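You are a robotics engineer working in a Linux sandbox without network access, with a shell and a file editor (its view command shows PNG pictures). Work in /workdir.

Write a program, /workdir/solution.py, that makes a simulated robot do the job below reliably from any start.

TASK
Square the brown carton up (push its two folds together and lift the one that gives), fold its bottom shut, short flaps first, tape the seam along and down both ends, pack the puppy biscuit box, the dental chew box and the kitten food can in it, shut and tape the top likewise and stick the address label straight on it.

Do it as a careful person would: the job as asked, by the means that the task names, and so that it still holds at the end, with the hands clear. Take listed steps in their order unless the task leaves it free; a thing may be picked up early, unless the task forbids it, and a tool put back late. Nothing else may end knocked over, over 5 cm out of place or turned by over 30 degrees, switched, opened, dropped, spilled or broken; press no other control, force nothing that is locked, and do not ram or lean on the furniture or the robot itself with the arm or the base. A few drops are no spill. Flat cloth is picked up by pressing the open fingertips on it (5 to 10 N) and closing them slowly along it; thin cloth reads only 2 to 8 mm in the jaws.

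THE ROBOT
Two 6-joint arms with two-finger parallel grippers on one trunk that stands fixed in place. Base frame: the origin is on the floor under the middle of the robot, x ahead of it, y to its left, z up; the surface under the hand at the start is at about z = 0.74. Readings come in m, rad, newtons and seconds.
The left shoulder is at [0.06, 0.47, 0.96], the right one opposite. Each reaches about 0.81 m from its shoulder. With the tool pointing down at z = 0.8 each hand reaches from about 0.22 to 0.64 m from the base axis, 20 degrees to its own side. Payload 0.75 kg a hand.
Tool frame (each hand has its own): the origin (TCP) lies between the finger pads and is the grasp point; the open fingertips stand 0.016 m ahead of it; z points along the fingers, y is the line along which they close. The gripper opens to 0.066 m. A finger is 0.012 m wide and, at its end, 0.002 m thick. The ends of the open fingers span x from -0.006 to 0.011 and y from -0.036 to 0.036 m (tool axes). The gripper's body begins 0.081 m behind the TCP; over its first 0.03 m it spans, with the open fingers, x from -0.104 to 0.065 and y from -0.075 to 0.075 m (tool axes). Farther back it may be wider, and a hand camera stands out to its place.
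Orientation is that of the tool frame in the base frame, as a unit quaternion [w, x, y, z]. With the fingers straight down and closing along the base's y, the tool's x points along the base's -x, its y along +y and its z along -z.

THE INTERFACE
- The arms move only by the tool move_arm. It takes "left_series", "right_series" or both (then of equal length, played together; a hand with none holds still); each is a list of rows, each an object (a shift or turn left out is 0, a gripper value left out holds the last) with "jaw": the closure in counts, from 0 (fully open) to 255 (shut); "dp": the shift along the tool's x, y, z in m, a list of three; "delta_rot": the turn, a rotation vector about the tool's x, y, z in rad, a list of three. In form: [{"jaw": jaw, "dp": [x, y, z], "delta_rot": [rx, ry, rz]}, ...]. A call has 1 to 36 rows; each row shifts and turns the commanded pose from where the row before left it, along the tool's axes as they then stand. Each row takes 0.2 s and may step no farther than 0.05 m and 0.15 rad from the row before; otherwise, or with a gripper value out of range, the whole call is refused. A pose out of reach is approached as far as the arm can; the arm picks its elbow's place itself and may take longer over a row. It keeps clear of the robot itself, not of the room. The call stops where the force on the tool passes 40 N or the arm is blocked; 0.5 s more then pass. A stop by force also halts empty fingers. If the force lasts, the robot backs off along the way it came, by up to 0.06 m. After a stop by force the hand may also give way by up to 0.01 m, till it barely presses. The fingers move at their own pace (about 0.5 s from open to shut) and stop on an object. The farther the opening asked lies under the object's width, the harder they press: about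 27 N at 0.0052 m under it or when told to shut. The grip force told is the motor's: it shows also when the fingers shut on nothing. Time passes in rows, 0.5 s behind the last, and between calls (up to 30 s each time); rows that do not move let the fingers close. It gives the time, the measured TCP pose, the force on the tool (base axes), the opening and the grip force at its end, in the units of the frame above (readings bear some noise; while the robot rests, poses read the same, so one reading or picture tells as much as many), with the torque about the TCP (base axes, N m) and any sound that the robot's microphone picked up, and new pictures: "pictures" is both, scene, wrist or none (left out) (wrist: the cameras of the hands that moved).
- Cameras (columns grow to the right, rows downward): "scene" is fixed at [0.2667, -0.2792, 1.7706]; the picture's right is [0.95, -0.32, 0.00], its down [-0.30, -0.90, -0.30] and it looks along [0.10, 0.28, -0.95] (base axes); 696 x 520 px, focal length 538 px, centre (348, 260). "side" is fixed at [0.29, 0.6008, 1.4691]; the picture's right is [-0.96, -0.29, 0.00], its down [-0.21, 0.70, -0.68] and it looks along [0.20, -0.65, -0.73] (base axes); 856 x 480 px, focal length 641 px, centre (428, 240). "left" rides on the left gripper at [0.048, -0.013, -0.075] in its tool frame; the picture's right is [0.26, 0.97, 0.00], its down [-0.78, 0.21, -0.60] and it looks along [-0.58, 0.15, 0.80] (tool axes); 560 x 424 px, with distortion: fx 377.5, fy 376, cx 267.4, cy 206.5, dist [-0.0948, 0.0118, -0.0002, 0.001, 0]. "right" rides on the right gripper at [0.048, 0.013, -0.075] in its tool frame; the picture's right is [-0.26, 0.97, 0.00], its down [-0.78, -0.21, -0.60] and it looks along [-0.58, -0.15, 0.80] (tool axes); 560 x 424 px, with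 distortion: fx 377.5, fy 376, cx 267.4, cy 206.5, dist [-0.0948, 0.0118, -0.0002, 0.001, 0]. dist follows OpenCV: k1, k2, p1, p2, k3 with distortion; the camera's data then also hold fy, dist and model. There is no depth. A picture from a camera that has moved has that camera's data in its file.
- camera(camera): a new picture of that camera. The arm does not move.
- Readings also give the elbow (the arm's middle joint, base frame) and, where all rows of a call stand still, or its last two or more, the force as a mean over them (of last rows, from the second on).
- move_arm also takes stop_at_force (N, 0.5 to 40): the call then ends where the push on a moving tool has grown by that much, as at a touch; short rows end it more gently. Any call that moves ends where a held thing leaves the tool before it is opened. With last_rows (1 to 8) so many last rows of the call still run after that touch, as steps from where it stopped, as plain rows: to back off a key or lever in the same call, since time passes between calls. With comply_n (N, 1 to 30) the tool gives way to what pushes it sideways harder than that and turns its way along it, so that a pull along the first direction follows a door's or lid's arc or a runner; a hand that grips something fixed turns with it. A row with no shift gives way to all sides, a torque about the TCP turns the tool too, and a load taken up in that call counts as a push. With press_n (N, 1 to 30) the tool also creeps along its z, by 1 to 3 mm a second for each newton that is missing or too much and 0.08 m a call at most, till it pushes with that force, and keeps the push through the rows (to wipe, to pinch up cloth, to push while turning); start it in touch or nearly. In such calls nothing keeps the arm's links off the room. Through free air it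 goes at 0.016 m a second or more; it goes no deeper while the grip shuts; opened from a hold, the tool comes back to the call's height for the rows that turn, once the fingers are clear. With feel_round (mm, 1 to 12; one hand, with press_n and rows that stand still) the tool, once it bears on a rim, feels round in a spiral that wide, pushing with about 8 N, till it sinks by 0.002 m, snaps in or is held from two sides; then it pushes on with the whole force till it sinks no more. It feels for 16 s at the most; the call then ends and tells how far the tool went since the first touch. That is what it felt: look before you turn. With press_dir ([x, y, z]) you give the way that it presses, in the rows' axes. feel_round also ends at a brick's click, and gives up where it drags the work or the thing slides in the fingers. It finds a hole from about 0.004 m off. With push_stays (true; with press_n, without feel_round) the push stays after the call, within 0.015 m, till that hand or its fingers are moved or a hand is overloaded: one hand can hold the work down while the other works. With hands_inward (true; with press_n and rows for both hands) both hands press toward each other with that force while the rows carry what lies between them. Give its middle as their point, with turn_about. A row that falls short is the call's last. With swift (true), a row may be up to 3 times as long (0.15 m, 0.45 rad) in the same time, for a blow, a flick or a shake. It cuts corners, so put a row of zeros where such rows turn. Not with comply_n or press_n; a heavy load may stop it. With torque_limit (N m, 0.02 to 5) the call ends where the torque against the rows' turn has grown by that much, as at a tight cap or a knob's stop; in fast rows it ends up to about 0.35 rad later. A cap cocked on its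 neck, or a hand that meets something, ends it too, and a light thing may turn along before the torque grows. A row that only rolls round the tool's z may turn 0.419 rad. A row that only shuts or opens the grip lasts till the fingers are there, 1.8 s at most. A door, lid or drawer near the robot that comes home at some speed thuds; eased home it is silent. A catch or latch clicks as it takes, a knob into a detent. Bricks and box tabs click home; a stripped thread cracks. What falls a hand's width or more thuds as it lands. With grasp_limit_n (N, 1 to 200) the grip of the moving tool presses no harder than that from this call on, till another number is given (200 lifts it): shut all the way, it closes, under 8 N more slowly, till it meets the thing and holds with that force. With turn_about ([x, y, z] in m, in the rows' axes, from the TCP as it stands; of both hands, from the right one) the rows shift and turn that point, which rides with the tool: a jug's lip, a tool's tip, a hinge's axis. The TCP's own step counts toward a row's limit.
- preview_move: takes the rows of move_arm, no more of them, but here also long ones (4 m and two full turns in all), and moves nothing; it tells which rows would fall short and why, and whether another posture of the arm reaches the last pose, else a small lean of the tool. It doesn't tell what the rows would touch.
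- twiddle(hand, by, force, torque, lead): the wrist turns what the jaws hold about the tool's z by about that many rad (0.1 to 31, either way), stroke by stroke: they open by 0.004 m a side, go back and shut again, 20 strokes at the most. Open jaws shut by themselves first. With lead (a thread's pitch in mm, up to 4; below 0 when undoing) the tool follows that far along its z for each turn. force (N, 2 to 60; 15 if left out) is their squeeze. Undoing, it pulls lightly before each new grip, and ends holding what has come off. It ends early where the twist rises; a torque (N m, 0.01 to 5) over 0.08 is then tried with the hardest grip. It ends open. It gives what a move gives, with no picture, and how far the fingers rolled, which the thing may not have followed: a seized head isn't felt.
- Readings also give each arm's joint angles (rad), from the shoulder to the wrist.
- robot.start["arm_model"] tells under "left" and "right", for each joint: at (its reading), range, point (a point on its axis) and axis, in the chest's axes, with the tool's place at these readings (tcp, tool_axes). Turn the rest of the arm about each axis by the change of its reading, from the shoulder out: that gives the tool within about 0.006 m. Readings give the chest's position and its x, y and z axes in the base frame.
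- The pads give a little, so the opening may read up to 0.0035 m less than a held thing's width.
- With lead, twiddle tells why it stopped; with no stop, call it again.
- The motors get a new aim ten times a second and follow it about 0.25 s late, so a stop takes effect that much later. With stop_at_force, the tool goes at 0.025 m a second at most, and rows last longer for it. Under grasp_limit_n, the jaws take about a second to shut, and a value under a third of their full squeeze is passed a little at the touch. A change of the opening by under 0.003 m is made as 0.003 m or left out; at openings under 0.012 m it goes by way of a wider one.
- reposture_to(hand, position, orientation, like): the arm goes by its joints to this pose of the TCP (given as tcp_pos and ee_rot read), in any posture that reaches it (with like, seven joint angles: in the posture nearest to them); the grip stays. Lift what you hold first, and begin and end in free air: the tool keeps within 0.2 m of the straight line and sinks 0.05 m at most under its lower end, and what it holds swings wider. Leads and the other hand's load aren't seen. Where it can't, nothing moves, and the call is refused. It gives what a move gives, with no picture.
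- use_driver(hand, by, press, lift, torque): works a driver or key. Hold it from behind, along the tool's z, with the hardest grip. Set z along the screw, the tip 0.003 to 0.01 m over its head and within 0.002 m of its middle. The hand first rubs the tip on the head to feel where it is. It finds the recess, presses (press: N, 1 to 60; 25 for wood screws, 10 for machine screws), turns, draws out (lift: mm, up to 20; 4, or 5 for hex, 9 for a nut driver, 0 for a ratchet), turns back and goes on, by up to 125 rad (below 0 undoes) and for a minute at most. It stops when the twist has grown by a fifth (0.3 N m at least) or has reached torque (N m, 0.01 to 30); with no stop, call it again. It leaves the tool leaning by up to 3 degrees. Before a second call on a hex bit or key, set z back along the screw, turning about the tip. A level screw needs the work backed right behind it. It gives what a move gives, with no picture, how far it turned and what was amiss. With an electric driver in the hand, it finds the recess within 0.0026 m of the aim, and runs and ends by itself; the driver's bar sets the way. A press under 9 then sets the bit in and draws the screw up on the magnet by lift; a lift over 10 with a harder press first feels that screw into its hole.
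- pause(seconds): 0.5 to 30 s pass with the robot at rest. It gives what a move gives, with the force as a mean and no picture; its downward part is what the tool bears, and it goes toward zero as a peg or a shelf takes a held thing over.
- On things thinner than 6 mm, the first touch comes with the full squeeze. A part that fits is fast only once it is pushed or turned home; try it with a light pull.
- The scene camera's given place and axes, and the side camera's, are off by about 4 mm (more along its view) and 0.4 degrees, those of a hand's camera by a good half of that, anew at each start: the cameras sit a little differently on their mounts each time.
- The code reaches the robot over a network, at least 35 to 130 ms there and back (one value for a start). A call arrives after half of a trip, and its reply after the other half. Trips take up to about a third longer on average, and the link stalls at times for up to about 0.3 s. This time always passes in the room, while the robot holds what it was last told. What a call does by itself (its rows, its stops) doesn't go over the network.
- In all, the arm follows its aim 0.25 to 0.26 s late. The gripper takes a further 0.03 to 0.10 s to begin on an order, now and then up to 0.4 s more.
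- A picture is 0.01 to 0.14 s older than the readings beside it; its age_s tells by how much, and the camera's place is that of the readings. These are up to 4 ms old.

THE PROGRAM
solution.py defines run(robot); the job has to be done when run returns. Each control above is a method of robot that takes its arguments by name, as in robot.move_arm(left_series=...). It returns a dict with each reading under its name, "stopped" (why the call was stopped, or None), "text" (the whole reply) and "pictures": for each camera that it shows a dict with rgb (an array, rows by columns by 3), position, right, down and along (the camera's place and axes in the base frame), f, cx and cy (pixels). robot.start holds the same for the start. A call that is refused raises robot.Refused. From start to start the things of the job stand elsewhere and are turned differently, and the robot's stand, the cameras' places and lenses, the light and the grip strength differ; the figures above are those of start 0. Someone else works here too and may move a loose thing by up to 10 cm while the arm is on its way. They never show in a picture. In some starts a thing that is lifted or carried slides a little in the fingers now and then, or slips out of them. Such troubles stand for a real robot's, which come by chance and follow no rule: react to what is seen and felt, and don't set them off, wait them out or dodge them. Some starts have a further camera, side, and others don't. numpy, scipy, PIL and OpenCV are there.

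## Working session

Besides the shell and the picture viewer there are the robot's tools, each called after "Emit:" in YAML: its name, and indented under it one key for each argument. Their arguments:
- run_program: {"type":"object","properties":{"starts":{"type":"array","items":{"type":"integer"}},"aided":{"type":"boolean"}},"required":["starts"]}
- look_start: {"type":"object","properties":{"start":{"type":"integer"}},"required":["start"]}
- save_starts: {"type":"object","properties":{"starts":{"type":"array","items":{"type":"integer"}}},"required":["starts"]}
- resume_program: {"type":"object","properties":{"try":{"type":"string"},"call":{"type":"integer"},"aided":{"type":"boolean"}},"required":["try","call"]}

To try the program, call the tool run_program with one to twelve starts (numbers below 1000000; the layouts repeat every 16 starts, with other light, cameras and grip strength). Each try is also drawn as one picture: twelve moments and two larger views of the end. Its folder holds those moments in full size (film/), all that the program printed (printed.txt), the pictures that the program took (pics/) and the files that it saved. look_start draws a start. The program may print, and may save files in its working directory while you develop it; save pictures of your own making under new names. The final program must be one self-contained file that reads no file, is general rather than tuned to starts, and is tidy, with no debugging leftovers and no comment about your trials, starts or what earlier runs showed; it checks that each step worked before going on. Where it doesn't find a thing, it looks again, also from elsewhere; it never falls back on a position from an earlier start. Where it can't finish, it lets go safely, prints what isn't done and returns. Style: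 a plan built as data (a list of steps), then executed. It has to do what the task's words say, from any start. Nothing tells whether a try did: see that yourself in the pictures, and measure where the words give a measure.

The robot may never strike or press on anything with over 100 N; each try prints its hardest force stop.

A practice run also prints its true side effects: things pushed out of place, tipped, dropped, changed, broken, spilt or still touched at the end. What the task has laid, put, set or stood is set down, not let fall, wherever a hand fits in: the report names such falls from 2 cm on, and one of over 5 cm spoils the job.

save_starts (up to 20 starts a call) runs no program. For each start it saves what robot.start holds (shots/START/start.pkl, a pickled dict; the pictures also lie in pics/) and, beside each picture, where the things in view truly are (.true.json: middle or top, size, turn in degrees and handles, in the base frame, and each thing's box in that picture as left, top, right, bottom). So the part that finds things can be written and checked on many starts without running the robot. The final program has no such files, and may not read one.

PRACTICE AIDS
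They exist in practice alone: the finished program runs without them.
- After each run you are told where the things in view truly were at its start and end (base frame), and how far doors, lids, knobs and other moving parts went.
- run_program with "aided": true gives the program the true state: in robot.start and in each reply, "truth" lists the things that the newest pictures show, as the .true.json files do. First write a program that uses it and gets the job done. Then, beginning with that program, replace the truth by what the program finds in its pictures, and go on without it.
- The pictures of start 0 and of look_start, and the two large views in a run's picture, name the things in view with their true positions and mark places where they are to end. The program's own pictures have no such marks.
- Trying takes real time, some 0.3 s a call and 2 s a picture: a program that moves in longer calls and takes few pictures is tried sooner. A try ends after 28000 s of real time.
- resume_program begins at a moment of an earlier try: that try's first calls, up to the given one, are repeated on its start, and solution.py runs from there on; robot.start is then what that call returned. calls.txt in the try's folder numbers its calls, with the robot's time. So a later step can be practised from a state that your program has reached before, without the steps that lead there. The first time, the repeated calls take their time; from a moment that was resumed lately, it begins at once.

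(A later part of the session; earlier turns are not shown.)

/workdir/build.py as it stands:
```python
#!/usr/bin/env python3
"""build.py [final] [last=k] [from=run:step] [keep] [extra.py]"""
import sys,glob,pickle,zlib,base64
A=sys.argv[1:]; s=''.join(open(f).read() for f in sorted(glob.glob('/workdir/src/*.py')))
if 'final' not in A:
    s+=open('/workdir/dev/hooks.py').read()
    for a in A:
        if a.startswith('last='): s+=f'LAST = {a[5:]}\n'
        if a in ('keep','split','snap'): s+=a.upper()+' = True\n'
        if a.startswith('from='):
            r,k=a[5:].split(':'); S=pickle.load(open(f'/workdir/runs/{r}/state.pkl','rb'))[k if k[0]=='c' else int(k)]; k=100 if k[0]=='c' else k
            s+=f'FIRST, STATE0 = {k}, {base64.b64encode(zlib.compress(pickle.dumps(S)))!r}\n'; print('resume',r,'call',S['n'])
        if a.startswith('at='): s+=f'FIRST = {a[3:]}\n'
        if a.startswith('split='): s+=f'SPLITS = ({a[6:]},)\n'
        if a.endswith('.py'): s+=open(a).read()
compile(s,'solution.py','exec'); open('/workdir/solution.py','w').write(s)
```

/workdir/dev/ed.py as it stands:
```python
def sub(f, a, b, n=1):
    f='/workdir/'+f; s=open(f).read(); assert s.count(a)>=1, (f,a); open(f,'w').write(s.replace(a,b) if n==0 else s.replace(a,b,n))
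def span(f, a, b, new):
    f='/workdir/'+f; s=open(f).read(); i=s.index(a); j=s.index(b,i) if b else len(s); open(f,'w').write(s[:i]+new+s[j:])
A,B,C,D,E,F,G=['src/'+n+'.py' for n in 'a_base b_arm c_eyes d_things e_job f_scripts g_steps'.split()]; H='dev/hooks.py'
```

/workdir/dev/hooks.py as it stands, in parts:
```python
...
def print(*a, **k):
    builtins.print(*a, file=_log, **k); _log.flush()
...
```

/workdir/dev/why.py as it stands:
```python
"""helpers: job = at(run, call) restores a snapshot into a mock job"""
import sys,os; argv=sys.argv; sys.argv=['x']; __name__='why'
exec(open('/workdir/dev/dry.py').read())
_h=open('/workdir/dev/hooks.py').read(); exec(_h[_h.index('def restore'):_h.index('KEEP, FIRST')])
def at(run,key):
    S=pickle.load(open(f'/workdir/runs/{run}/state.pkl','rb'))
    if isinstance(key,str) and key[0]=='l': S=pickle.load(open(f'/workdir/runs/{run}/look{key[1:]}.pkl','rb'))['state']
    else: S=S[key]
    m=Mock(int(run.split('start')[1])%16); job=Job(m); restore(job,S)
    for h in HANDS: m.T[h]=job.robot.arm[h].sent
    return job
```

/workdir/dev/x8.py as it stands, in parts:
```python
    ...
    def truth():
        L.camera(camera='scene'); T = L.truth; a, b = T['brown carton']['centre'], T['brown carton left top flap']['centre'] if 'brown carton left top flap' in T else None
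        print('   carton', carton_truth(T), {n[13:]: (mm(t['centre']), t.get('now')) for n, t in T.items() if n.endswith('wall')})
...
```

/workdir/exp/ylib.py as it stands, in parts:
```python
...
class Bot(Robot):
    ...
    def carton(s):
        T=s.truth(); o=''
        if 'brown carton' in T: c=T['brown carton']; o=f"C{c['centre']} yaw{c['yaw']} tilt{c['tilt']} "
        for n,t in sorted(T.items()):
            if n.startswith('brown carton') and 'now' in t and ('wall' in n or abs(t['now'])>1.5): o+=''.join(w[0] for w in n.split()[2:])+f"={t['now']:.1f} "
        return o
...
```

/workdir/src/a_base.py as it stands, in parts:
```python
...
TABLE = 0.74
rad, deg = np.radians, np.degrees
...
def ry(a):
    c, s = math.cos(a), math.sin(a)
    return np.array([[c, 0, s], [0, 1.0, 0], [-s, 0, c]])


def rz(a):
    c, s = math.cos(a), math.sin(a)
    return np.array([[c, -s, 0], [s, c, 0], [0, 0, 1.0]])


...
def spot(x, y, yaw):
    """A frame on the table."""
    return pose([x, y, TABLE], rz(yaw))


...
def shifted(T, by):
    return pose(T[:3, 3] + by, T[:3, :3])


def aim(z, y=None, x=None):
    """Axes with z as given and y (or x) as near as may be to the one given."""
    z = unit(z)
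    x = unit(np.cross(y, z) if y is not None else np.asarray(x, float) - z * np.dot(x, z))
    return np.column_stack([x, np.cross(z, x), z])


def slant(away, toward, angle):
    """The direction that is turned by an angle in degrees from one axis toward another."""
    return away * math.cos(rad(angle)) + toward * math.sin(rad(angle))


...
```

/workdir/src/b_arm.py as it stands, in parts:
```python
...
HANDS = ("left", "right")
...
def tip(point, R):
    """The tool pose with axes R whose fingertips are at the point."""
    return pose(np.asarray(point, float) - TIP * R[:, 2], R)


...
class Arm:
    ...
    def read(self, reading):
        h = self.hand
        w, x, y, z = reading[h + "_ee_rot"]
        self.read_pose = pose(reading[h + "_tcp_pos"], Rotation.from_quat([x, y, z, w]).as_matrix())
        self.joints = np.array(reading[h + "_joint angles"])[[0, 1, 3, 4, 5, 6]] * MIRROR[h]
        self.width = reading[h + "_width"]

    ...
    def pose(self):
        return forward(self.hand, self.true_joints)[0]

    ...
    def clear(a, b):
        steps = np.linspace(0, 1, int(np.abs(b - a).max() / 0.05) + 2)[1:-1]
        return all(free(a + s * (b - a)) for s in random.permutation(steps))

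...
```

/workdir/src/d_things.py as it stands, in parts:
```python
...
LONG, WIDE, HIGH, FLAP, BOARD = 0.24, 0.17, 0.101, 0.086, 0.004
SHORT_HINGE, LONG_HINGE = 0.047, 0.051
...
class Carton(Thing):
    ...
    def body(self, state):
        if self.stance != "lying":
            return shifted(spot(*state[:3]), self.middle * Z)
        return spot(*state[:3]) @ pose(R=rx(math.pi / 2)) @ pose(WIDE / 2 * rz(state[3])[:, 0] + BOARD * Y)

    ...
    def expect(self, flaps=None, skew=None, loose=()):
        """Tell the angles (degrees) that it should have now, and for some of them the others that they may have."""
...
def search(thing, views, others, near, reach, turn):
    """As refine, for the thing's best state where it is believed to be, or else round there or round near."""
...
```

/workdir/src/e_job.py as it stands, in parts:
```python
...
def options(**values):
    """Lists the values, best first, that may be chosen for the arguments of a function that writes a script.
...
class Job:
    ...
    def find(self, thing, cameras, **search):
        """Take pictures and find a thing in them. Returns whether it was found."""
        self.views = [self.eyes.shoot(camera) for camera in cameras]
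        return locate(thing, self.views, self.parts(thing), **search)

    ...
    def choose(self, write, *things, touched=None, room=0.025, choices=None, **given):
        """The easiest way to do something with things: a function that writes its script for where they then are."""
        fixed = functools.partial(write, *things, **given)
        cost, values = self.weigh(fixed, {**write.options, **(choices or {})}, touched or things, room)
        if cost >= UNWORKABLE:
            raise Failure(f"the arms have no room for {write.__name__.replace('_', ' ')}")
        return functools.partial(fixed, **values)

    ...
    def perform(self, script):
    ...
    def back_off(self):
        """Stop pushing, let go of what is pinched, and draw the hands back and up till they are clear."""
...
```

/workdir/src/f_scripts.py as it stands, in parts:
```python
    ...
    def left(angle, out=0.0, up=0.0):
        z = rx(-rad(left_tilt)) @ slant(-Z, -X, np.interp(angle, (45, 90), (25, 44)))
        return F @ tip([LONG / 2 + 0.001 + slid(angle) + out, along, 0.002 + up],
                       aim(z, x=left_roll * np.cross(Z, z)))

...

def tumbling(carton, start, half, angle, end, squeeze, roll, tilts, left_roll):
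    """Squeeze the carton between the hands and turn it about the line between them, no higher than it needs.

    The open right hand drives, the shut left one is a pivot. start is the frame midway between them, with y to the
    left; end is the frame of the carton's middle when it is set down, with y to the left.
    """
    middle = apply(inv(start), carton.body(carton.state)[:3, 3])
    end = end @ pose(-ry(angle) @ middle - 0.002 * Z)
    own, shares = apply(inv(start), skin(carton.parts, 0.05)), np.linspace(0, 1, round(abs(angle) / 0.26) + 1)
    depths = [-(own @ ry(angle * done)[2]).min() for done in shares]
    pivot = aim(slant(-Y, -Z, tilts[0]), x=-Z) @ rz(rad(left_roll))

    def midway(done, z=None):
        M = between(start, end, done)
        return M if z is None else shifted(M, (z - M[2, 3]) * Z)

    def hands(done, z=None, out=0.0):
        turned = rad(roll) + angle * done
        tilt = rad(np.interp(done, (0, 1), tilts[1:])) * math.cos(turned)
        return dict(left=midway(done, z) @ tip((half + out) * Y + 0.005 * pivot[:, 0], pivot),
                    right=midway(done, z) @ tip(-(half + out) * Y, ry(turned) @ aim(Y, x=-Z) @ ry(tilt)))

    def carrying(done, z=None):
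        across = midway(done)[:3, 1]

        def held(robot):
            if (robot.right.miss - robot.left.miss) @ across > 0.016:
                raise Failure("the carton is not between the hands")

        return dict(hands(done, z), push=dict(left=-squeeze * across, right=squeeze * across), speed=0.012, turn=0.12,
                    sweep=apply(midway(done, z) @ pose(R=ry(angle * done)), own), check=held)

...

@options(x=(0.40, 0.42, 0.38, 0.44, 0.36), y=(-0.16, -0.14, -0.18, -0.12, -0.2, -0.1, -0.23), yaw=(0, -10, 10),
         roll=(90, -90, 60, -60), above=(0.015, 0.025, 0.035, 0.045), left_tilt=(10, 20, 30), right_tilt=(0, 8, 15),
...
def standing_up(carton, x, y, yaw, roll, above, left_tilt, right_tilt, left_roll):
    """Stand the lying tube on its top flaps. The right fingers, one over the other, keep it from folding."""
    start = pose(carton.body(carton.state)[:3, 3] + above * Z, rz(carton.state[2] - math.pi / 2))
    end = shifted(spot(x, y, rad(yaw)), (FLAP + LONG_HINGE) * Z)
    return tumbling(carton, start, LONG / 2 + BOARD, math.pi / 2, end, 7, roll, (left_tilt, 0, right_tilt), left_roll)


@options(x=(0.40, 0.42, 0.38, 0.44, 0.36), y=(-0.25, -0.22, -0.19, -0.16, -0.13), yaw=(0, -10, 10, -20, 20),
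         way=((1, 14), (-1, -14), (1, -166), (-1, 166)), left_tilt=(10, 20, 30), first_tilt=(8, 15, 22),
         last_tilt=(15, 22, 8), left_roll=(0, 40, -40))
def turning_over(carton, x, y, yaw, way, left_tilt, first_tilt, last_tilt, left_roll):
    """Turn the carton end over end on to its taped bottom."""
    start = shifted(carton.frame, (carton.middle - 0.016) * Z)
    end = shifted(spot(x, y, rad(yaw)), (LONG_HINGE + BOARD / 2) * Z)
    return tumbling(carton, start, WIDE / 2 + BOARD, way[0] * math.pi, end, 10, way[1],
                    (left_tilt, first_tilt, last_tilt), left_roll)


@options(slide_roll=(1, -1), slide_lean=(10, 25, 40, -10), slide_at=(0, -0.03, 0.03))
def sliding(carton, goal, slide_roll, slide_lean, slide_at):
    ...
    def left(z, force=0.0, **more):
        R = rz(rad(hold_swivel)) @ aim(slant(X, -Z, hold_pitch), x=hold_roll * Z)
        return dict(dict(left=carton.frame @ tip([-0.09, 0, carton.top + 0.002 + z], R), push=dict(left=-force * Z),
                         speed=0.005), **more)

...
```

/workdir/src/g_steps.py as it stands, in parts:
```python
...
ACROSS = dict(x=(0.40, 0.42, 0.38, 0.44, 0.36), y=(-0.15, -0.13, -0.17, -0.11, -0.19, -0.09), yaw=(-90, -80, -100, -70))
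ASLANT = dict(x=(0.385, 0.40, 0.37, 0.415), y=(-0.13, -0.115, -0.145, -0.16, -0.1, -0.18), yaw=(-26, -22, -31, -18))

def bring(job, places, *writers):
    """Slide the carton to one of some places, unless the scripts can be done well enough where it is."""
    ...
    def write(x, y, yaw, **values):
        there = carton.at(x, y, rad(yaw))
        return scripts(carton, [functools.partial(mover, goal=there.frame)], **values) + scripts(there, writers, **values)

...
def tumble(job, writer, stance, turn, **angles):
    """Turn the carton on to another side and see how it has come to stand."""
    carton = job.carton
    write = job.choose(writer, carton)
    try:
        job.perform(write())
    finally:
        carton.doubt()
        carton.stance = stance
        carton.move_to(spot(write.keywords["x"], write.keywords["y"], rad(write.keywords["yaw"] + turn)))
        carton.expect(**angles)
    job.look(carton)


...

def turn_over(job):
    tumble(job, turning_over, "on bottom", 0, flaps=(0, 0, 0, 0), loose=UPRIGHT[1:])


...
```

View /workdir/v/m.png

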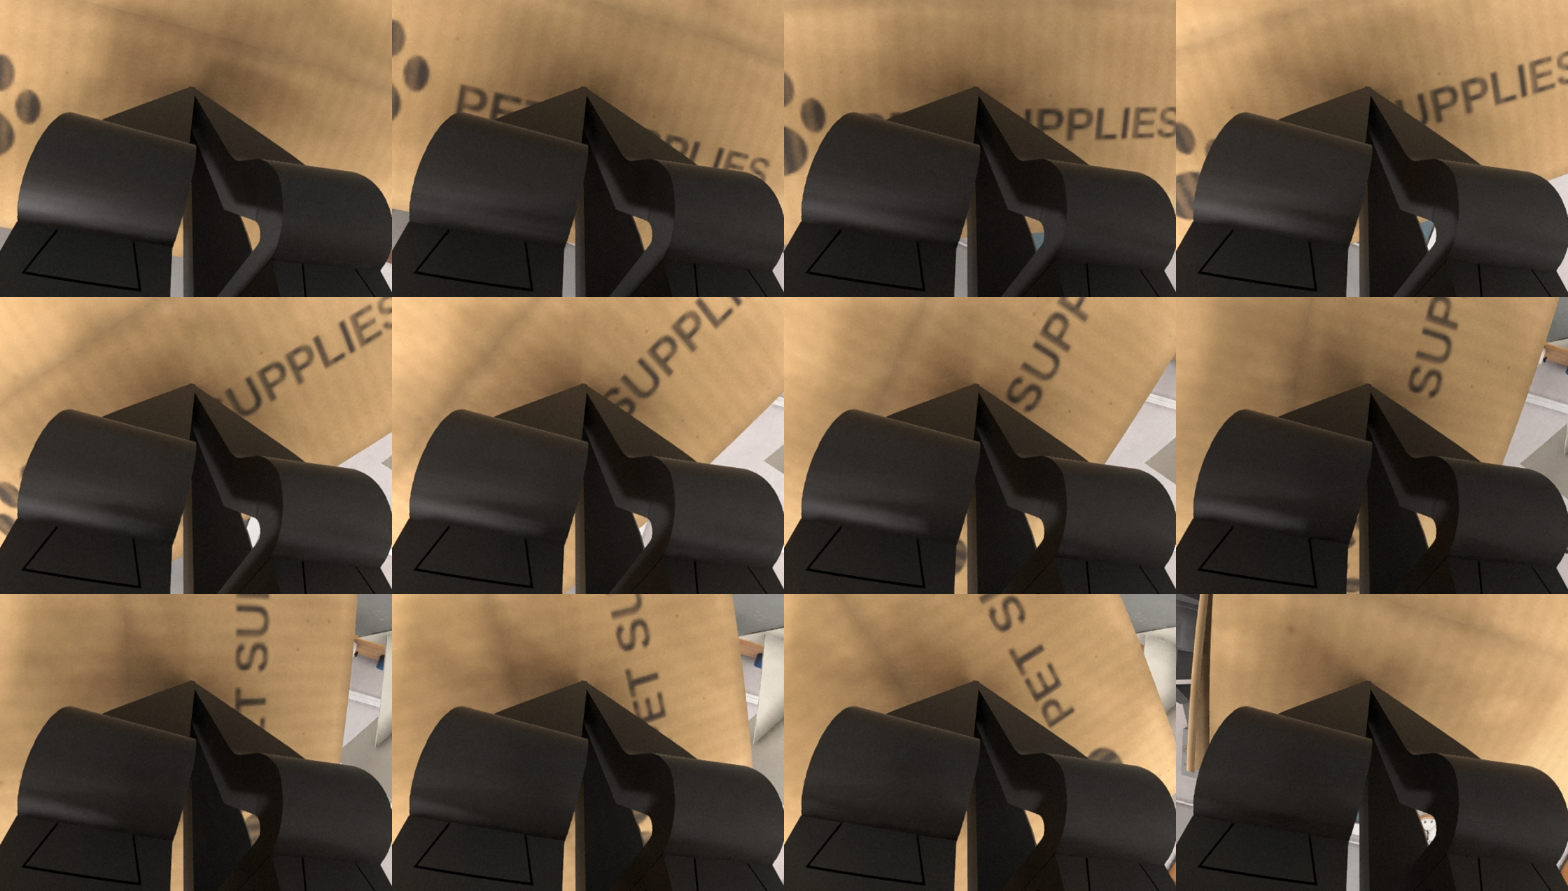

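```bash
cd /workdir && python3 - <<'EOF'
import glob,re
for run in sorted(glob.glob('runs/13[026]_*')):
    try: L=open(run+'/log.txt').read()
    except: continue
    m=re.search(r'STEP 6.*?(?=STEP 7|$)',L,re.S)
    if not m: continue
    s=m[0]; p=re.search(r'plan turning_over \S+ (.*)',s)
    if not p: continue
    o=dict(re.findall(r'(\w+):(\(.*?\)|\S+)',p[1]))
    rows=re.findall(r'\.\[\d+\] l\[.*?\] m\[(.*?)\] F\[(.*?)\] w0 r\[.*?\] m\[(.*?)\] F\[(.*?)\] w\d+ C\[.*?\] y\S+ t(\d+)',s)
    print(run[5:].ljust(13),'lt',o.get('left_tilt',10),'lr',o.get('left_roll',0),'way',o.get('way','(1, 14)').ljust(10),' '.join(str(int(r[4])-90) for r in rows[1:15]),'| Fy',' '.join(r[1].split(',')[1] for r in rows[1:13:2]),'| gap',' '.join(str(int(r[2].split(',')[1])-int(r[0].split(',')[1])) for r in rows[1:13:2]),'DROP' if 'not between' in s or 'thud' in s else '')
EOF
```

```text
130_start1    lt 30 lr 0 way (-1, 166)  0 6 5 5 3 2 1 0 0 1 2 0 0 0 | Fy 15 4 3 6 6 7 | gap 4 6 7 5 3 2 
130_start10   lt 20 lr 0 way (1, 14)    0 4 2 2 1 0 1 2 4 6 6 0 0 0 | Fy 13 5 6 9 12 14 | gap 2 3 4 4 5 1 DROP
130_start13   lt 30 lr 0 way (-1, 166)  1 7 6 5 3 1 0 0 0 0 2 4 0 0 | Fy 13 4 4 10 6 10 | gap 4 3 4 3 3 1 
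130_start15   lt 20 lr 0 way (-1, 166)  0 6 6 5 3 1 0 0 0 1 2 8 0 0 | Fy 13 5 5 6 7 8 | gap 2 3 4 4 3 3 
130_start19   lt 10 lr 0 way (1, 14)    0 0 0 0 1 0 0 0 0 -1 0 -2 -2 -1 | Fy 12 5 5 8 6 10 | gap 3 4 5 5 4 4 
130_start20   lt 30 lr 0 way (1, 14)    0 6 3 2 1 1 0 1 3 5 7 -1 0 0 | Fy 12 3 4 4 4 6 | gap 0 0 2 0 2 0 DROP
130_start22   lt 20 lr 0 way (1, 14)    0 5 3 2 1 1 1 1 3 5 7 8 0 0 | Fy 13 7 7 10 7 8 | gap -1 -1 -1 -1 -1 -2 
130_start28   lt 10 lr 0 way (1, 14)    0 0 -1 -1 -1 0 0 1 1 1 1 1 0 1 | Fy 10 4 5 9 6 10 | gap 2 3 2 3 3 1 
130_start5    lt 30 lr -40 way (-1, 166)  0 5 5 4 3 1 1 0 0 1 2 6 0 0 | Fy 14 4 3 5 6 7 | gap 4 5 6 4 3 2 
130_start9    lt 30 lr 0 way (-1, 166)  1 6 6 5 3 2 1 0 0 0 -1 0 0 0 | Fy 13 4 4 5 5 6 | gap -1 0 1 0 -1 -1 
132_start1    lt 30 lr 0 way (-1, 166)  0 6 6 4 3 1 0 0 1 1 2 9 0 0 | Fy 14 4 3 6 5 6 | gap 1 1 3 2 2 1 
132_start14   lt 30 lr 0 way (-1, 166)  0 7 6 4 3 2 1 1 1 2 4 0 0 0 | Fy 10 3 4 5 4 4 | gap 2 2 3 4 3 3 
132_start19   lt 20 lr 0 way (1, 14)    0 4 5 4 3 2 1 2 3 4 6 0 0 | Fy 12 5 4 10 7 8 | gap 4 3 4 5 6 6 DROP
132_start20   lt 30 lr 0 way (1, 14)    0 5 2 2 0 0 1 1 3 6 7 4 0 0 | Fy 15 5 4 7 6 5 | gap 4 2 2 1 2 0 DROP
132_start22   lt 30 lr 0 way (1, 14)    0 5 4 2 1 1 1 2 4 6 6 0 0 0 | Fy 11 4 4 4 4 6 | gap 1 0 1 1 1 0 DROP
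132_start28   lt 10 lr 0 way (1, 14)    0 0 -1 -1 -1 -1 0 0 0 1 1 1 0 0 | Fy 10 6 6 9 5 8 | gap 2 3 4 3 2 1 
132_start40   lt 30 lr 0 way (-1, 166)  1 6 4 3 2 1 0 1 1 1 3 9 0 0 | Fy 13 5 6 8 4 9 | gap 1 2 4 3 4 2 
132_start7    lt 20 lr 0 way (-1, 166)  0 6 5 5 3 2 1 0 0 0 3 4 0 0 | Fy 12 4 4 8 5 9 | gap 4 4 5 4 3 2 
132_start9    lt 20 lr 0 way (-1, 166)  0 7 7 5 4 2 1 1 0 0 1 1 0 0 | Fy 14 6 6 9 7 9 | gap 0 0 1 1 0 -2 
136_start1    lt 30 lr 0 way (-1, 166)  0 6 6 5 3 1 0 1 1 2 2 6 0 0 | Fy 13 3 4 4 5 5 | gap 1 2 3 3 2 2 
136_start100  lt 20 lr 0 way (1, 14)    0 6 3 2 1 1 1 2 3 6 7 0 0 | Fy 14 3 5 6 6 7 | gap 4 3 3 3 2 2 DROP
136_start102  lt 30 lr 0 way (1, 14)    0 4 4 3 2 1 1 1 4 6 7 1 0 0 | Fy 13 12 13 11 13 13 | gap 0 -1 0 0 1 0 DROP
136_start106  lt 30 lr 0 way (-1, 166)  0 7 6 5 4 2 1 0 0 0 1 -1 0 0 | Fy 12 3 4 4 5 8 | gap 4 6 6 5 4 2 DROP
136_start108  lt 30 lr 0 way (-1, 166)  0 6 6 5 3 1 0 0 0 1 2 6 0 0 | Fy 10 4 4 5 6 6 | gap 5 6 6 6 5 3 DROP
136_start110  lt 30 lr 0 way (-1, 166)  0 6 5 4 3 1 0 0 0 0 1 1 0 0 | Fy 8 2 4 7 5 9 | gap 4 5 5 5 4 3 
136_start111  lt 30 lr 0 way (-1, 166)  0 6 6 4 3 1 1 1 1 2 4 0 0 0 | Fy 14 4 4 5 6 5 | gap 0 2 3 3 2 3 
136_start114  lt 30 lr 0 way (1, 14)    0 4 2 1 0 0 1 2 4 5 5 0 0 | Fy 12 6 4 7 4 8 | gap 2 5 6 5 5 3 DROP
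136_start34   lt 30 lr 0 way (1, 14)    0 4 2 1 0 0 0 1 4 5 6 6 8 0 | Fy 12 6 5 8 6 10 | gap 2 5 6 5 5 3 
136_start40   lt 20 lr 0 way (-1, 166)  0 6 5 4 3 1 0 0 0 1 3 0 0 0 | Fy 14 4 4 8 5 9 | gap 1 3 4 4 4 4 
136_start43   lt 30 lr 0 way (-1, 166)  0 5 5 4 3 1 1 0 0 1 1 1 3 3 | Fy 12 4 4 7 7 6 | gap 2 4 6 4 4 4 
```

```bash
cd /workdir && cat > /tmp/e2.py <<'EOF'
import sys; sys.path.insert(0,'dev')
from ed import *
sub(F,'''def tumbling(carton, start, half, angle, end, squeeze, roll, tilts, left_roll):
    """Squeeze the carton between the hands and turn it about the line between them, no higher than it needs.

    The open right hand drives, the shut left one is a pivot. start is the frame midway between them, with y to the
    left; end is the frame of the carton's middle when it is set down, with y to the left.
    """''','''def tumbling(carton, start, half, angle, end, squeeze, roll, left_roll, left_tilts, right_tilts):
    """Squeeze the carton between the hands and turn it about the line between them, no higher than it needs.

    The open right hand drives. The shut left one is a pivot; it slips if it is tilted much, so it takes its second
    tilt only close over the table. start is the frame midway between the hands and end that of the carton's middle
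    when it is set down, both with y to the left.
    """''')
sub(F,'''    pivot = aim(slant(-Y, -Z, tilts[0]), x=-Z) @ rz(rad(left_roll))
''','')
sub(F,'''        turned = rad(roll) + angle * done
        tilt = rad(np.interp(done, (0, 1), tilts[1:])) * math.cos(turned)
''','''        turned, height = rad(roll) + angle * done, midway(done, z)[2, 3] - TABLE
        tilt = rad(np.interp(done, (0, 1), right_tilts)) * math.cos(turned)
        pivot = aim(slant(-Y, -Z, np.interp(-height, (-0.115, -0.065), left_tilts)), x=-Z) @ rz(rad(left_roll))
''')
sub(F,'''end, 7, roll, (left_tilt, 0, right_tilt), left_roll)''','''end, 7, roll, left_roll, (left_tilt,) * 2, (0, right_tilt))''')
sub(F,'''left_tilt=(10, 20, 30), first_tilt=(8, 15, 22),
         last_tilt=(15, 22, 8), left_roll=(0, 40, -40))''','''left_tilt=(10, 20, 30), first_tilt=(8, 15, 22),
         last_tilt=(15, 22, 8), left_roll=(0, 40, -40))''')
sub(F,'''end, 10, way[1],
                    (left_tilt, first_tilt, last_tilt), left_roll)''','''end, 10, way[1], left_roll, (10, left_tilt),
                    (first_tilt, last_tilt))''')
EOF
python3 /tmp/e2.py; python3 - <<'EOF'
import glob,re
for run in sorted(glob.glob('/workdir/runs/13[26]_*')):
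    try: L=open(run+'/log.txt').read()
    except: continue
    m=re.search(r'STEP 2.*?(?=STEP 3|$)',L,re.S)
    if not m: continue
    s=m[0]; p=re.search(r'plan standing_up (.*)',s)
    if not p: continue
    rows=re.findall(r'\.\[\d+\] l\[.*?\] m\[(.*?)\] F\[(.*?)\] w0 r\[.*?\] m\[(.*?)\] F\[(.*?)\] w\d+ C\[.*?\] y\S+ t(\d+)',s)
    print(run[14:].ljust(13),p[1],'|',' '.join(r[4] for r in rows[1:15]),'DROP' if 'not between' in s or 'thud' in s else '')
EOF
cat > /tmp/w.py <<'EOF'
exec(open('/workdir/dev/why.py').read())
for n in (1,34,40,43,100,102,106,108,110,111,114):
    job=at(f'136_start{n}',6); job.carton.expect(flaps=(90,)*4); OUT.clear()
    try: w=job.choose(turning_over,job.carton)
    except Failure as e: print(e)
    print(n,*OUT)
EOF
LIM=1.5 python3 /tmp/w.py 2>&1 | cut -c1-330
```

```text
132_start1    0.7 roll:60 above:0.045 left_tilt:20 right_tilt:15 | 0 0 0 0 0 0 15 30 44 60 74 90 90 90 DROP
132_start14   0.3 y:-0.14 above:0.045 | 0 0 15 30 45 60 75 90 90 90 90 
132_start19   0.0  | 0 0 15 30 45 60 75 90 90 90 90 
132_start20   0.7 yaw:-10 above:0.045 right_tilt:15 | 0 1 14 29 44 59 74 89 90 90 90 
132_start22   0.6 yaw:10 roll:60 above:0.045 | 0 1 15 30 45 60 75 90 90 90 90 
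132_start28   0.8 y:-0.14 above:0.045 right_tilt:15 | 0 0 15 30 44 60 75 89 90 90 90 
132_start32   0.5 above:0.045 right_tilt:15 | 0 1 15 30 45 60 75 90 90 90 90 
132_start40   0.0  | 0 1 15 30 45 60 75 90 90 90 90 
132_start43   0.5 above:0.045 right_tilt:15 | 0 1 15 30 45 60 75 90 90 90 90 
132_start7    0.0  | 0 0 15 30 45 60 75 90 90 90 90 
132_start9    0.1 y:-0.14 | 0 1 15 30 45 60 75 90 90 90 90 
136_start1    0.7  | 0 1 15 30 45 60 75 90 90 90 90 
136_start100  0.7 yaw:-10 above:0.045 right_tilt:15 | 0 1 15 30 45 60 75 90 90 90 90 
136_start102  0.6 y:-0.14 roll:60 above:0.045 | 0 1 15 30 45 60 75 90 90 90 90 
136_start106  0.1 x:0.38 | 0 1 15 30 45 60 75 90 90 90 90 
136_start108  0.8 y:-0.14 above:0.045 right_tilt:15 | 0 1 15 30 45 60 75 90 90 90 90 
136_start110  0.8  | 0 0 0 0 1 15 30 45 60 75 90 90 90 90 
136_start111  0.7 y:-0.14 above:0.045 right_tilt:15 | 0 1 15 30 45 60 75 90 90 90 90 
136_start114  0.7 x:0.38 y:-0.14 roll:60 above:0.045 | 0 2 15 30 45 60 75 90 90 90 90 
136_start115  0.3 roll:60 above:0.045 | 0 1 15 30 45 60 75 90 90 90 90 
136_start34   0.8 x:0.36 yaw:-10 above:0.045 | 0 1 15 30 45 60 75 90 90 90 90 
136_start40   0.1 above:0.045 | 0 1 15 30 45 60 75 90 90 90 90 
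136_start43   0.5 y:-0.14 above:0.045 | 0 1 15 30 45 60 75 90 90 90 90 
1 turning_over=1.4(4s)
34 turning_over=0.7
40 turning_over=0.5
43 turning_over=0.9
100 turning_over=0.6(5s)
102 turning_over=0.7
the arms have no room for turning over
106 turning_over=2095.9(6s)[x:0.42 yaw:10 way:(-1, 166) left_tilt:20 last_tilt:22]
        l-body-address -0.010@1(1-2); l-q1 0.083@2(1-2) /20
       
108 turning_over=0.6(3s)
110 turning_over=1.8(4s)[x:0.42 yaw:10 way:(-1, 166) left_tilt:20 last_tilt:22 left_roll:-40]
        l-q1 0.033@2(1-4) /20
       
111 turning_over=0.9(4s)
114 turning_over=0.8
```

```bash
cd /workdir && cat > dev/lift.py <<'EOF'
def experiment(job):
    carton = job.carton; carton.expect(flaps=(90,) * 4); half = WIDE / 2 + BOARD
    for tilt, roll, swivel, squeeze, gap_ in ((10, 0, 0, 10, 0), (14, 0, 0, 10, 0), (17, 0, 0, 10, 0), (20, 0, 0, 10, 0), (20, 0, 0, 16, 0), (20, 90, 0, 10, 0), (20, -90, 0, 10, 0), (20, 180, 0, 10, 0), (30, 180, 0, 10, 0), (30, 90, 0, 10, 0),
                                         (10, 0, 20, 10, 0), (10, 0, -20, 10, 0), (25, 0, 0, 10, 0.02)):
        M = shifted(carton.frame, (carton.middle - 0.016) * Z); across = M[:3, 1]
        pivot = rz(rad(swivel)) @ aim(slant(-Y, -Z, tilt), x=-Z) @ rz(rad(roll))
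        def hands(up=0.0, out=0.0, f=0):
            return dict(left=shifted(M, up * Z) @ tip((half + out) * Y + 0.005 * pivot[:, 0] * (1 if roll == 0 else -0.5 if abs(roll) == 90 else -2), pivot), right=shifted(M, up * Z) @ tip(-(half + out) * Y, ry(rad(14)) @ aim(Y, x=-Z) @ ry(rad(15))), push=dict(left=-f * across, right=f * across))
        try:
            job.perform([dict({h: hands(0.08, 0.04)[h] for h in HANDS}, travel=True, jaws=dict(left=gap_, right=0.06)), dict(hands(0, 0.015), feel=HANDS), dict(hands(), speed=0.005), dict(push=hands(f=squeeze)['push'], dwell=1, feel=HANDS),
                         dict(hands(0.05, f=squeeze), speed=0.012, dwell=3)])
            print('LIFT', tilt, roll, swivel, squeeze, gap_, job.robot.link.truth['brown carton']['tilt'], job.robot.link.truth['brown carton']['centre'])
            job.perform([dict(hands(0, f=squeeze), speed=0.008), dict(hands(0, 0.02), speed=0.008, may_stop=True), hands(0.08, 0.04)])
        except Failure as e:
            print('LIFT', tilt, roll, swivel, e); job.back_off()
        job.find(carton, job.eyes.fixed)
EOF
./build.py from=136_start100:6 last=5 dev/lift.py
```

```text
resume 136_start100 call 237
```

Emit:
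resume_program:
  try: "136_start100"
  call: 237
  aided: true

```text
start 100: the program ran to its end; ended at 718 s after 115 calls; force stops 0; side effects: none; picture: runs/139_start100/film.png
truly, at the start (base frame, m): brown carton middle [0.493, -0.005, 0.742], turned -84.0 degrees; puppy biscuit box middle [0.467, 0.215, 0.759], turned -90.0 degrees; brown carton inside top [0.449, -0.009, 0.828], turned -84.0 degrees; dental chew box middle [0.362, 0.3, 0.756], turned -76.0 degrees; kitten food can middle [0.325, 0.179, 0.759], turned -85.0 degrees; address label middle [0.555, 0.2, 0.815], turned -87.0 degrees; brown carton front bottom flap middle [0.4, -0.015, 0.742], turned to 0.0 degrees (shut 90.0, open 0.0); brown carton left bottom flap middle [0.4, 0.021, 0.749], turned to 0.0 degrees (shut 90.0, open 0.0); brown carton back bottom flap middle [0.417, -0.183, 0.752], turned to 0.0 degrees (shut 90.0, open 0.0); blue ball middle [0.389, 0.401, 0.762], turned -90.0 degrees; orange ball middle [0.327, 0.401, 0.762], turned -90.0 degrees; brown carton left wall middle [0.489, 0.03, 0.749], turned to 2.0 degrees (shut 90.0, open 0.0); brown carton right bottom flap middle [0.425, -0.218, 0.745], turned to -0.0 degrees (shut 90.0, open 0.0); label feeder middle [0.581, 0.202, 0.777], turned -87.0 degrees; thumb nut middle [0.47, 0.37, 0.747], turned -90.0 degrees; brown carton back wall middle [0.511, -0.174, 0.752], turned to 178.0 degrees (shut 90.0, open 0.0)
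truly, at the end (base frame, m): brown carton middle [0.317, -0.27, 0.876], turned -19.0 degrees; puppy biscuit box middle [0.438, 0.233, 0.759], turned -83.0 degrees; brown carton inside top [0.345, -0.188, 0.921], turned -19.0 degrees; dental chew box middle [0.362, 0.3, 0.756], turned -76.0 degrees; kitten food can middle [0.325, 0.179, 0.759], turned -85.0 degrees; address label middle [0.555, 0.2, 0.815], turned -87.0 degrees; brown carton back wall middle [0.376, -0.106, 0.876], turned to 91.1 degrees (shut 90.0, open 0.0); brown carton front bottom flap middle [0.331, -0.229, 0.927], turned to 90.1 degrees (shut 90.0, open 0.0); brown carton back bottom flap middle [0.362, -0.147, 0.927], turned to 90.1 degrees (shut 90.0, open 0.0); brown carton left bottom flap middle [0.272, -0.164, 0.923], turned to 89.8 degrees (shut 90.0, open 0.0); brown carton right bottom flap middle [0.421, -0.212, 0.923], turned to 89.8 degrees (shut 90.0, open 0.0); brown carton front top flap middle [0.317, -0.27, 0.783], turned to 0.1 degrees (shut 90.0, open 0.0); brown carton back top flap middle [0.376, -0.106, 0.783], turned to -0.0 degrees (shut 90.0, open 0.0); brown carton left wall middle [0.231, -0.149, 0.876], turned to 88.9 degrees (shut 90.0, open 0.0); brown carton right wall middle [0.462, -0.227, 0.876], turned to 88.9 degrees (shut 90.0, open 0.0); brown carton left top flap middle [0.231, -0.149, 0.787], turned to -0.0 degrees (shut 90.0, open 0.0)
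truly, parts that move: brown carton front bottom flap turns from 90 (shut) to 0 (open) degrees: 0 at the start, 0 to 90.2 on the way, 90.1 at the end; brown carton left bottom flap turns from 90 (shut) to 0 (open) degrees: 0 at the start, 0 to 90 on the way, 89.8 at the end; brown carton back bottom flap turns from 90 (shut) to 0 (open) degrees: 0 at the start, 0 to 90.3 on the way, 90.1 at the end; brown carton left wall turns from 90 (shut) to 0 (open) degrees: 2 at the start, 2 to 88.9 on the way, 88.9 at the end; brown carton right bottom flap turns from 90 (shut) to 0 (open) degrees: -0 at the start, -0 to 90 on the way, 89.8 at the end; brown carton back wall turns from 90 (shut) to 0 (open) degrees: 178 at the start, 91.1 to 178 on the way, 91.1 at the end; brown carton right wall turns from 90 (shut) to 0 (open) degrees: 88.9 at the start, 88.9 to 88.9 on the way, 88.9 at the end; brown carton right top flap turns from 90 (shut) to 0 (open) degrees: 0.1 at the start, 0.1 to 0.1 on the way, 0.1 at the end
```

```bash
cd /workdir && grep "LIFT\|Error" runs/139_start100/log.txt
```

```text
LIFT 10 0 0 10 0 91 [0.346, -0.204, 0.929]
LIFT 14 0 0 10 0 91 [0.343, -0.209, 0.93]
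LIFT 17 0 0 10 0 91 [0.338, -0.212, 0.931]
LIFT 20 0 0 10 0 96 [0.336, -0.217, 0.929]
LIFT 20 0 0 16 0 97 [0.338, -0.224, 0.934]
LIFT 20 90 0 10 0 94 [0.333, -0.232, 0.929]
LIFT 20 -90 0 10 0 94 [0.332, -0.237, 0.929]
LIFT 20 180 0 10 0 97 [0.33, -0.242, 0.932]
LIFT 30 180 0 10 0 94 [0.326, -0.25, 0.93]
LIFT 30 90 0 10 0 94 [0.325, -0.255, 0.929]
LIFT 10 0 20 10 0 89 [0.325, -0.262, 0.925]
LIFT 10 0 -20 the left arm cannot reach [ 0.397 -0.068  0.879]
LIFT 25 0 0 10 0.02 93 [0.321, -0.265, 0.925]
```

```bash
cd /workdir && cat > /tmp/e3.py <<'EOF'
import sys; sys.path.insert(0,'dev')
from ed import *
sub(F,'''    The open right hand drives. The shut left one is a pivot; it slips if it is tilted much, so it takes its second
    tilt only close over the table. start is the frame midway between the hands and end that of the carton's middle
    when it is set down, both with y to the left.
''','''    The open right hand drives, the shut left one is a pivot. Fingertips slip if they are tilted much, so a hand takes
    its second tilt only close over the table. start is the frame midway between the hands and end that of the
    carton's middle when it is set down, both with y to the left.
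''')
span(F,'''        turned, height = rad(roll)''','''    def carrying(done, z=None):''','''        M, turned = midway(done, z), rad(roll) + angle * done
        left, right = (np.interp(TABLE - M[2, 3], (-0.1, -0.065), tilts) for tilts in (left_tilts, right_tilts))
        pivot = aim(slant(-Y, -Z, left), x=-Z) @ rz(rad(left_roll))
        return dict(left=M @ tip((half + out) * Y + 0.005 * pivot[:, 0], pivot),
                    right=M @ tip(-(half + out) * Y, ry(turned) @ aim(Y, x=-Z) @ ry(rad(right) * math.cos(turned))))

''')
span(F,'''@options(x=(0.40, 0.42, 0.38, 0.44, 0.36), y=(-0.16, -0.14''','''@options(slide_roll''','''@options(to_x=(0.40, 0.42, 0.38, 0.44, 0.36), to_y=(-0.16, -0.14, -0.18, -0.12, -0.2, -0.1, -0.23), to_yaw=(0, -10, 10),
         roll=(90, -90, 60, -60), above=(0.015, 0.025, 0.035, 0.045), left_tilt=(10, 14), right_tilt=(0, 8, 14),
         left_roll=(0, 40, -40))
def standing_up(carton, to_x, to_y, to_yaw, roll, above, left_tilt, right_tilt, left_roll):
    """Stand the lying tube on its top flaps. The right fingers, one over the other, keep it from folding."""
    start = pose(carton.body(carton.state)[:3, 3] + above * Z, rz(carton.state[2] - math.pi / 2))
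    end = shifted(spot(to_x, to_y, rad(to_yaw)), (FLAP + LONG_HINGE) * Z)
    return tumbling(carton, start, LONG / 2 + BOARD, math.pi / 2, end, 7, roll, left_roll, [left_tilt] * 2,
                    [right_tilt] * 2)


@options(to_x=(0.40, 0.42, 0.38, 0.44, 0.36), to_y=(-0.25, -0.22, -0.19, -0.16, -0.13), to_yaw=(0, -10, 10, -20, 20),
         way=((1, 14), (-1, -14), (1, -166), (-1, 166)), left_roll=(0, 40, -40),
         left_tilts=tuple(itertools.product((10, 14), (14, 22, 30))), right_tilts=tuple(itertools.product((8, 14), (14, 22))))
def turning_over(carton, to_x, to_y, to_yaw, way, left_roll, left_tilts, right_tilts):
    """Turn the carton end over end on to its taped bottom."""
    start = shifted(carton.frame, (carton.middle - 0.016) * Z)
    end = shifted(spot(to_x, to_y, rad(to_yaw)), (LONG_HINGE + BOARD / 2) * Z)
    return tumbling(carton, start, WIDE / 2 + BOARD, way[0] * math.pi, end, 10, way[1], left_roll, left_tilts, right_tilts)


''')
sub(G,'''spot(write.keywords["x"], write.keywords["y"], rad(write.keywords["yaw"] + turn))''','''spot(write.keywords["to_x"], write.keywords["to_y"], rad(write.keywords["to_yaw"] + turn))''')
sub(G,'''def turn_over(job):
''','''def turn_over(job):
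    bring(job, ALONG, turning_over)
''')
sub(G,'''ASLANT = dict(''','''ALONG = dict(x=(0.39, 0.37, 0.41), y=(-0.16, -0.18, -0.14, -0.21), yaw=(-15, -26, -4))
ASLANT = dict(''')
EOF
python3 /tmp/e3.py; grep -n "def span" -A6 dev/ed.py; cat > /tmp/w.py <<'EOF'
exec(open('/workdir/dev/why.py').read())
step=int(argv[1])
for run in sorted(glob.glob('/workdir/runs/13[26]_*')):
    run=run.split('/')[-1]
    try: job=at(run,step)
    except KeyError: continue
    OUT.clear()
    if step==6: job.carton.expect(flaps=(90,)*4)
    try: w=job.choose(turning_over if step==6 else standing_up,job.carton)
    except Failure as e: print(e)
    print(run,*OUT)
EOF
(LIM=2.5 python3 /tmp/w.py 2 > /tmp/o2 2>&1 &  LIM=2.5 python3 /tmp/w.py 6 > /tmp/o6 2>&1; wait); cat /tmp/o2 /tmp/o6 | tr '\n' ' ' | tr -s ' ' | cut -c1-5000; sed -n '/^def tumbling/,/^@options(slide_roll/p' src/f_scripts.py | sed -n '14,28p'
```

```text
3:def span(f, a, b, new):
4-    f='/workdir/'+f; s=open(f).read(); i=s.index(a); j=s.index(b,i) if b else len(s); open(f,'w').write(s[:i]+new+s[j:])
5-A,B,C,D,E,F,G=['src/'+n+'.py' for n in 'a_base b_arm c_eyes d_things e_job f_scripts g_steps'.split()]; H='dev/hooks.py'
132_start1 standing_up=0.5 132_start14 standing_up=0.3 132_start19 standing_up=0.0 132_start20 standing_up=0.6 132_start22 standing_up=0.5 132_start28 standing_up=0.5 132_start32 standing_up=0.3 132_start40 standing_up=0.0 132_start43 standing_up=0.4 132_start7 standing_up=0.0 132_start9 standing_up=0.1 136_start1 standing_up=0.7 136_start100 standing_up=0.5 136_start102 standing_up=0.4 136_start106 standing_up=0.1 136_start108 standing_up=0.5 136_start110 standing_up=0.8 136_start111 standing_up=0.4 136_start114 standing_up=0.4 136_start115 standing_up=0.3 136_start34 standing_up=0.8 136_start40 standing_up=0.1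 136_start43 standing_up=0.5 132_start1 turning_over=1.0 132_start14 turning_over=0.9(4s) 132_start19 turning_over=0.8 132_start20 turning_over=1.9(3s) the arms have no room for turning over 132_start22 turning_over=1091.4(5s)[to_x:0.36 right_til:(14, 22)] l-body-address -0.010@1(1-2); l-q1 0.055@2(1-2); r-body-tape gu 0.004@18(18-18); r-table 0.004@17(17-18) /20 132_start28 turning_over=0.7 132_start40 turning_over=0.5 132_start7 turning_over=0.4 132_start9 turning_over=0.9(3s) 136_start1 turning_over=1.3 136_start100 turning_over=0.9 136_start102 turning_over=0.8(4s) the arms have no room for turning over 136_start106 turning_over=2095.9(7s)[to_x:0.42 to_y:-0.22 to_yaw:10 way:(-1, 166) right_til:(8, 22)] l-body-address -0.010@1(1-2); l-q1 0.083@2(1-2) /20 136_start108 turning_over=0.8 136_start110 turning_over=1.5 136_start111 turning_over=1.1(3s) 136_start114 turning_over=0.9 136_start34 turning_over=0.8 136_start40 turning_over=0.4 136_start43 turning_over=0.6 
        M = between(start, end, done)
        return M if z is None else shifted(M, (z - M[2, 3]) * Z)

    def hands(done, z=None, out=0.0):
        M, turned = midway(done, z), rad(roll) + angle * done
        left, right = (np.interp(TABLE - M[2, 3], (-0.1, -0.065), tilts) for tilts in (left_tilts, right_tilts))
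        pivot = aim(slant(-Y, -Z, left), x=-Z) @ rz(rad(left_roll))
        return dict(left=M @ tip((half + out) * Y + 0.005 * pivot[:, 0], pivot),
                    right=M @ tip(-(half + out) * Y, ry(turned) @ aim(Y, x=-Z) @ ry(rad(right) * math.cos(turned))))

    def carrying(done, z=None):
        across = midway(done)[:3, 1]

        def held(robot):
            if (robot.right.miss - robot.left.miss) @ across > 0.016:
```

```bash
cd /workdir && for k in packing passing_over nudging; do echo $k; cat runs/13[026]_*/log.txt | grep "plan $k" | awk '{print $3}' | uniq | sort -n | awk '$1>0.9' | tr '\n' ' '; echo; done; grep -c "in the way of the \(puppy\|dental\|kitten\)" runs/13[026]_*/log.txt | grep -v ":0"; awk '/STEP 7/,/STEP 8/' runs/136_start108/log.txt | grep -v "^   \.\[" | cut -c1-150; awk '/STEP 2/,/STEP 3/' runs/136_start110/log.txt | cut -c1-150 | head -14
```

```text
packing
3.4 3.7 3.7 4.0 4.2 4.3 4.5 4.8 5.1 
passing_over
1.3 1.7 3.8 3.9 5.2 1009.0 1012.4 1012.6 1012.9 1013.0 1013.0 2049.1 2049.3 2052.0 4087.8 
nudging
1.2 3079.2 3122.3 
runs/130_start20/log.txt:1
runs/130_start22/log.txt:1
runs/130_start9/log.txt:1
runs/132_start40/log.txt:3
runs/136_start34/log.txt:4
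STEP 7 pack the puppy biscuit box [253] t=592.3
  see[257] puppy biscui q0.65/1 [428,139] -78 err[-3,-3] -0.7 z0.759 t0
  plan making_room 0.0 
  see[267] brown carton q0.81/1 [400,-234] [1,90,0,1,2,0] err[-4,-5,1] 0.7 | C[406,-316,792] y-180 t90 wall=89 bb=90 fb=90 rb=90 
  plan passing_over 2049.1 along:-0.02 away:(-0.025, 0) x:0.36
  plan nudging 0.0 
  plan nudging 0.0 
  see[269] puppy biscui q0.64/1 [428,137] -78 err[-3,-5] -1.0 z0.759 t0
   MOVED [273] puppy biscuit box [432,142,758]->[398,144,759]
  see[277] puppy biscui q0.78/1 [395,140] -77 err[-3,-4] 0.6 z0.759 t0
  plan passing_over 0.1 yaw:30
  see[279] puppy biscui q0.82/1 [396,141] -78 err[-2,-3] 0.3 z0.759 t0
   TXT 286 stopped in row 1 (left hand): the held thing left the tool; the commanded pose is now the measured one
Trouble, trying to pack the puppy biscuit box: a move was stopped (stopped in row 1 (left hand): the held thing left the tool; the commanded pose is n
  see[291] brown carton q0.85/1 [402,-234] [1,90,0,1,0,1] err[-3,-5,1] 0.7 | C[406,-316,792] y-180 t90 wall=89 
  see[298] brown carton q0.80/1 [401,-233] [1,90,0,1,1,1] err[-3,-4,1] 0.9 | C[406,-316,792] y-180 t90 wall=89 bb=90 fb=90 rb=90 
  CHECK FAILED
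  see[302] puppy biscui q0.73/9 [395,145] -74 err[-3,-3] -0.2 z0.759 t0
  plan passing_over 0.1 yaw:30
  plan passing_over 0.1 yaw:30
  see[304] puppy biscui q0.81/1 [396,146] -74 err[-2,-2] -0.4 z0.759 t0
   TXT 310 stopped in row 5 (left hand): the held thing left the tool; the commanded pose is now the measured one
Trouble, trying to pack the puppy biscuit box: a move was stopped (stopped in row 5 (left hand): the held thing left the tool; the commanded pose is n
  see[315] brown carton q0.86/1 [401,-233] [1,90,0,1,1,1] err[-4,-5,1] 0.9 | C[406,-316,792] y-180 t90 wall=89 
  see[322] brown carton q0.80/1 [401,-233] [1,90,1,2,1,1] err[-3,-4,1] 0.9 | C[406,-316,792] y-180 t90 wall=89 bb=90 fb=90 rb=90 
  CHECK FAILED
  see[326] puppy biscui q0.72/10 [396,150] -72 err[-3,-4] -0.3 z0.759 t0
  plan passing_over 0.1 pitch:15 x:0.36
  plan passing_over 0.1 pitch:15 x:0.36
  see[328] puppy biscui q0.78/1 [396,151] -72 err[-3,-3] 0.3 z0.759 t0
   TXT 334 stopped in row 5 (left hand): the held thing left the tool; the commanded pose is now the measured one
Trouble, trying to pack the puppy biscuit box: a move was stopped (stopped in row 5 (left hand): the held thing left the tool; the commanded pose is n
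  see[339] brown carton q0.86/1 [401,-233] [1,90,0,2,1,1] err[-4,-4,1] 0.9 | C[406,-316,792] y-180 t90 
  see[346] brown carton q0.80/1 [401,-233] [1,90,1,1,1,1] err[-3,-4,1] 0.9 | C[406,-316,792] y-180 t90 wall=89 bb=90 fb=90 rb=90 
  CHECK FAILED
  see[350] puppy biscui q0.72/7 [396,151] -72 err[-2,-3] 0.3 z0.759 t0
  plan passing_over 0.1 pitch:15 x:0.36
  plan passing_over 0.1 pitch:15 x:0.36
  see[352] puppy biscui q0.79/1 [396,152] -71 err[-2,-2] 0.5 z0.759 t0
  see[366] brown carton q0.84/1 [401,-233] [1,90,1,1,1,1] err[-3,-4,1] 0.9 | C[406,-316,792] y-180 t90 wall=89 bb=90 fb=90 rb=90 
  plan packing 0.0 pitch:10
  plan packing 0.0 
  see[368] puppy biscui q0.80/1 [364,-37] -0 err[-6,-4] -0.1 z0.759 t0
  see[378] brown carton q0.84/1 [401,-233] [1,90,1,1,1,1] err[-3,-4,1] 0.9 | C[406,-316,792] y-180 t90 wall=89 bb=90 fb=90 rb=90 
  see[391] puppy biscui q0.58/1 [404,-280] 5 err[-4,-4] 0.1 z0.766 t0
  see[396] brown carton q0.79/1 [401,-234] [1,90,1,1,1,1] err[-3,-5,1] 0.9 | C[406,-316,792] y-180 t90 wall=89 bb=90 fb=90 rb=90 
STEP 8 pack the dental chew box [396] t=776.6
STEP 2 stand the carton up [74] t=186.6
  plan standing_up 0.8 
   .[76] l[409,-71,839] m[1,1,-3] F[-2,2,2] w0 r[424,-350,844] m[4,-4,20] F[-11,-1,33] w60 C[416,-208,742] y-87 t0 wall=88  
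   MOVED [77] red tape gun [458,-516,772]->[473,-533,772]
   TXT 77 stopped in row 3 (right hand): the force on the tool passed its limit at 43 N (the readings are from after the stop); the commanded pose is 
   .[77] l[408,-75,836] m[0,0,0] F[2,-1,-1] w0 r[428,-351,858] m[0,0,0] F[1,0,-3] w60 C[416,-208,742] y-87 t0 wall=88  
Trouble, trying to stand the carton up: a move was stopped (stopped in row 3 (right hand): the force on the tool passed its limit at 43 N (the reading
   .[78]  C[416,-208,742] y-87 t0 wall=88  
   .[79]  C[416,-208,742] y-87 t0 wall=88  
   .[80] l[406,-46,1052] m[2,7,19] F[0,0,-2] w0 r[430,-381,907] m[3,-3,13] F[2,0,-2] w60 C[416,-208,742] y-87 t0 wall=88  
  see[82] brown carton q0.80/6 [416,-211] [93,90,0,0,0,0] err[0,-2,0] 0.1 | C[416,-208,742] y-87 t0 wall=88 
  see[89] brown carton q0.70/1 [416,-209] [93,91,0,0,0,0] err[0,0,0] 0.1 | C[416,-208,742] y-87 t0 wall=88 
  CHECK FAILED
  plan standing_up 0.6 
```

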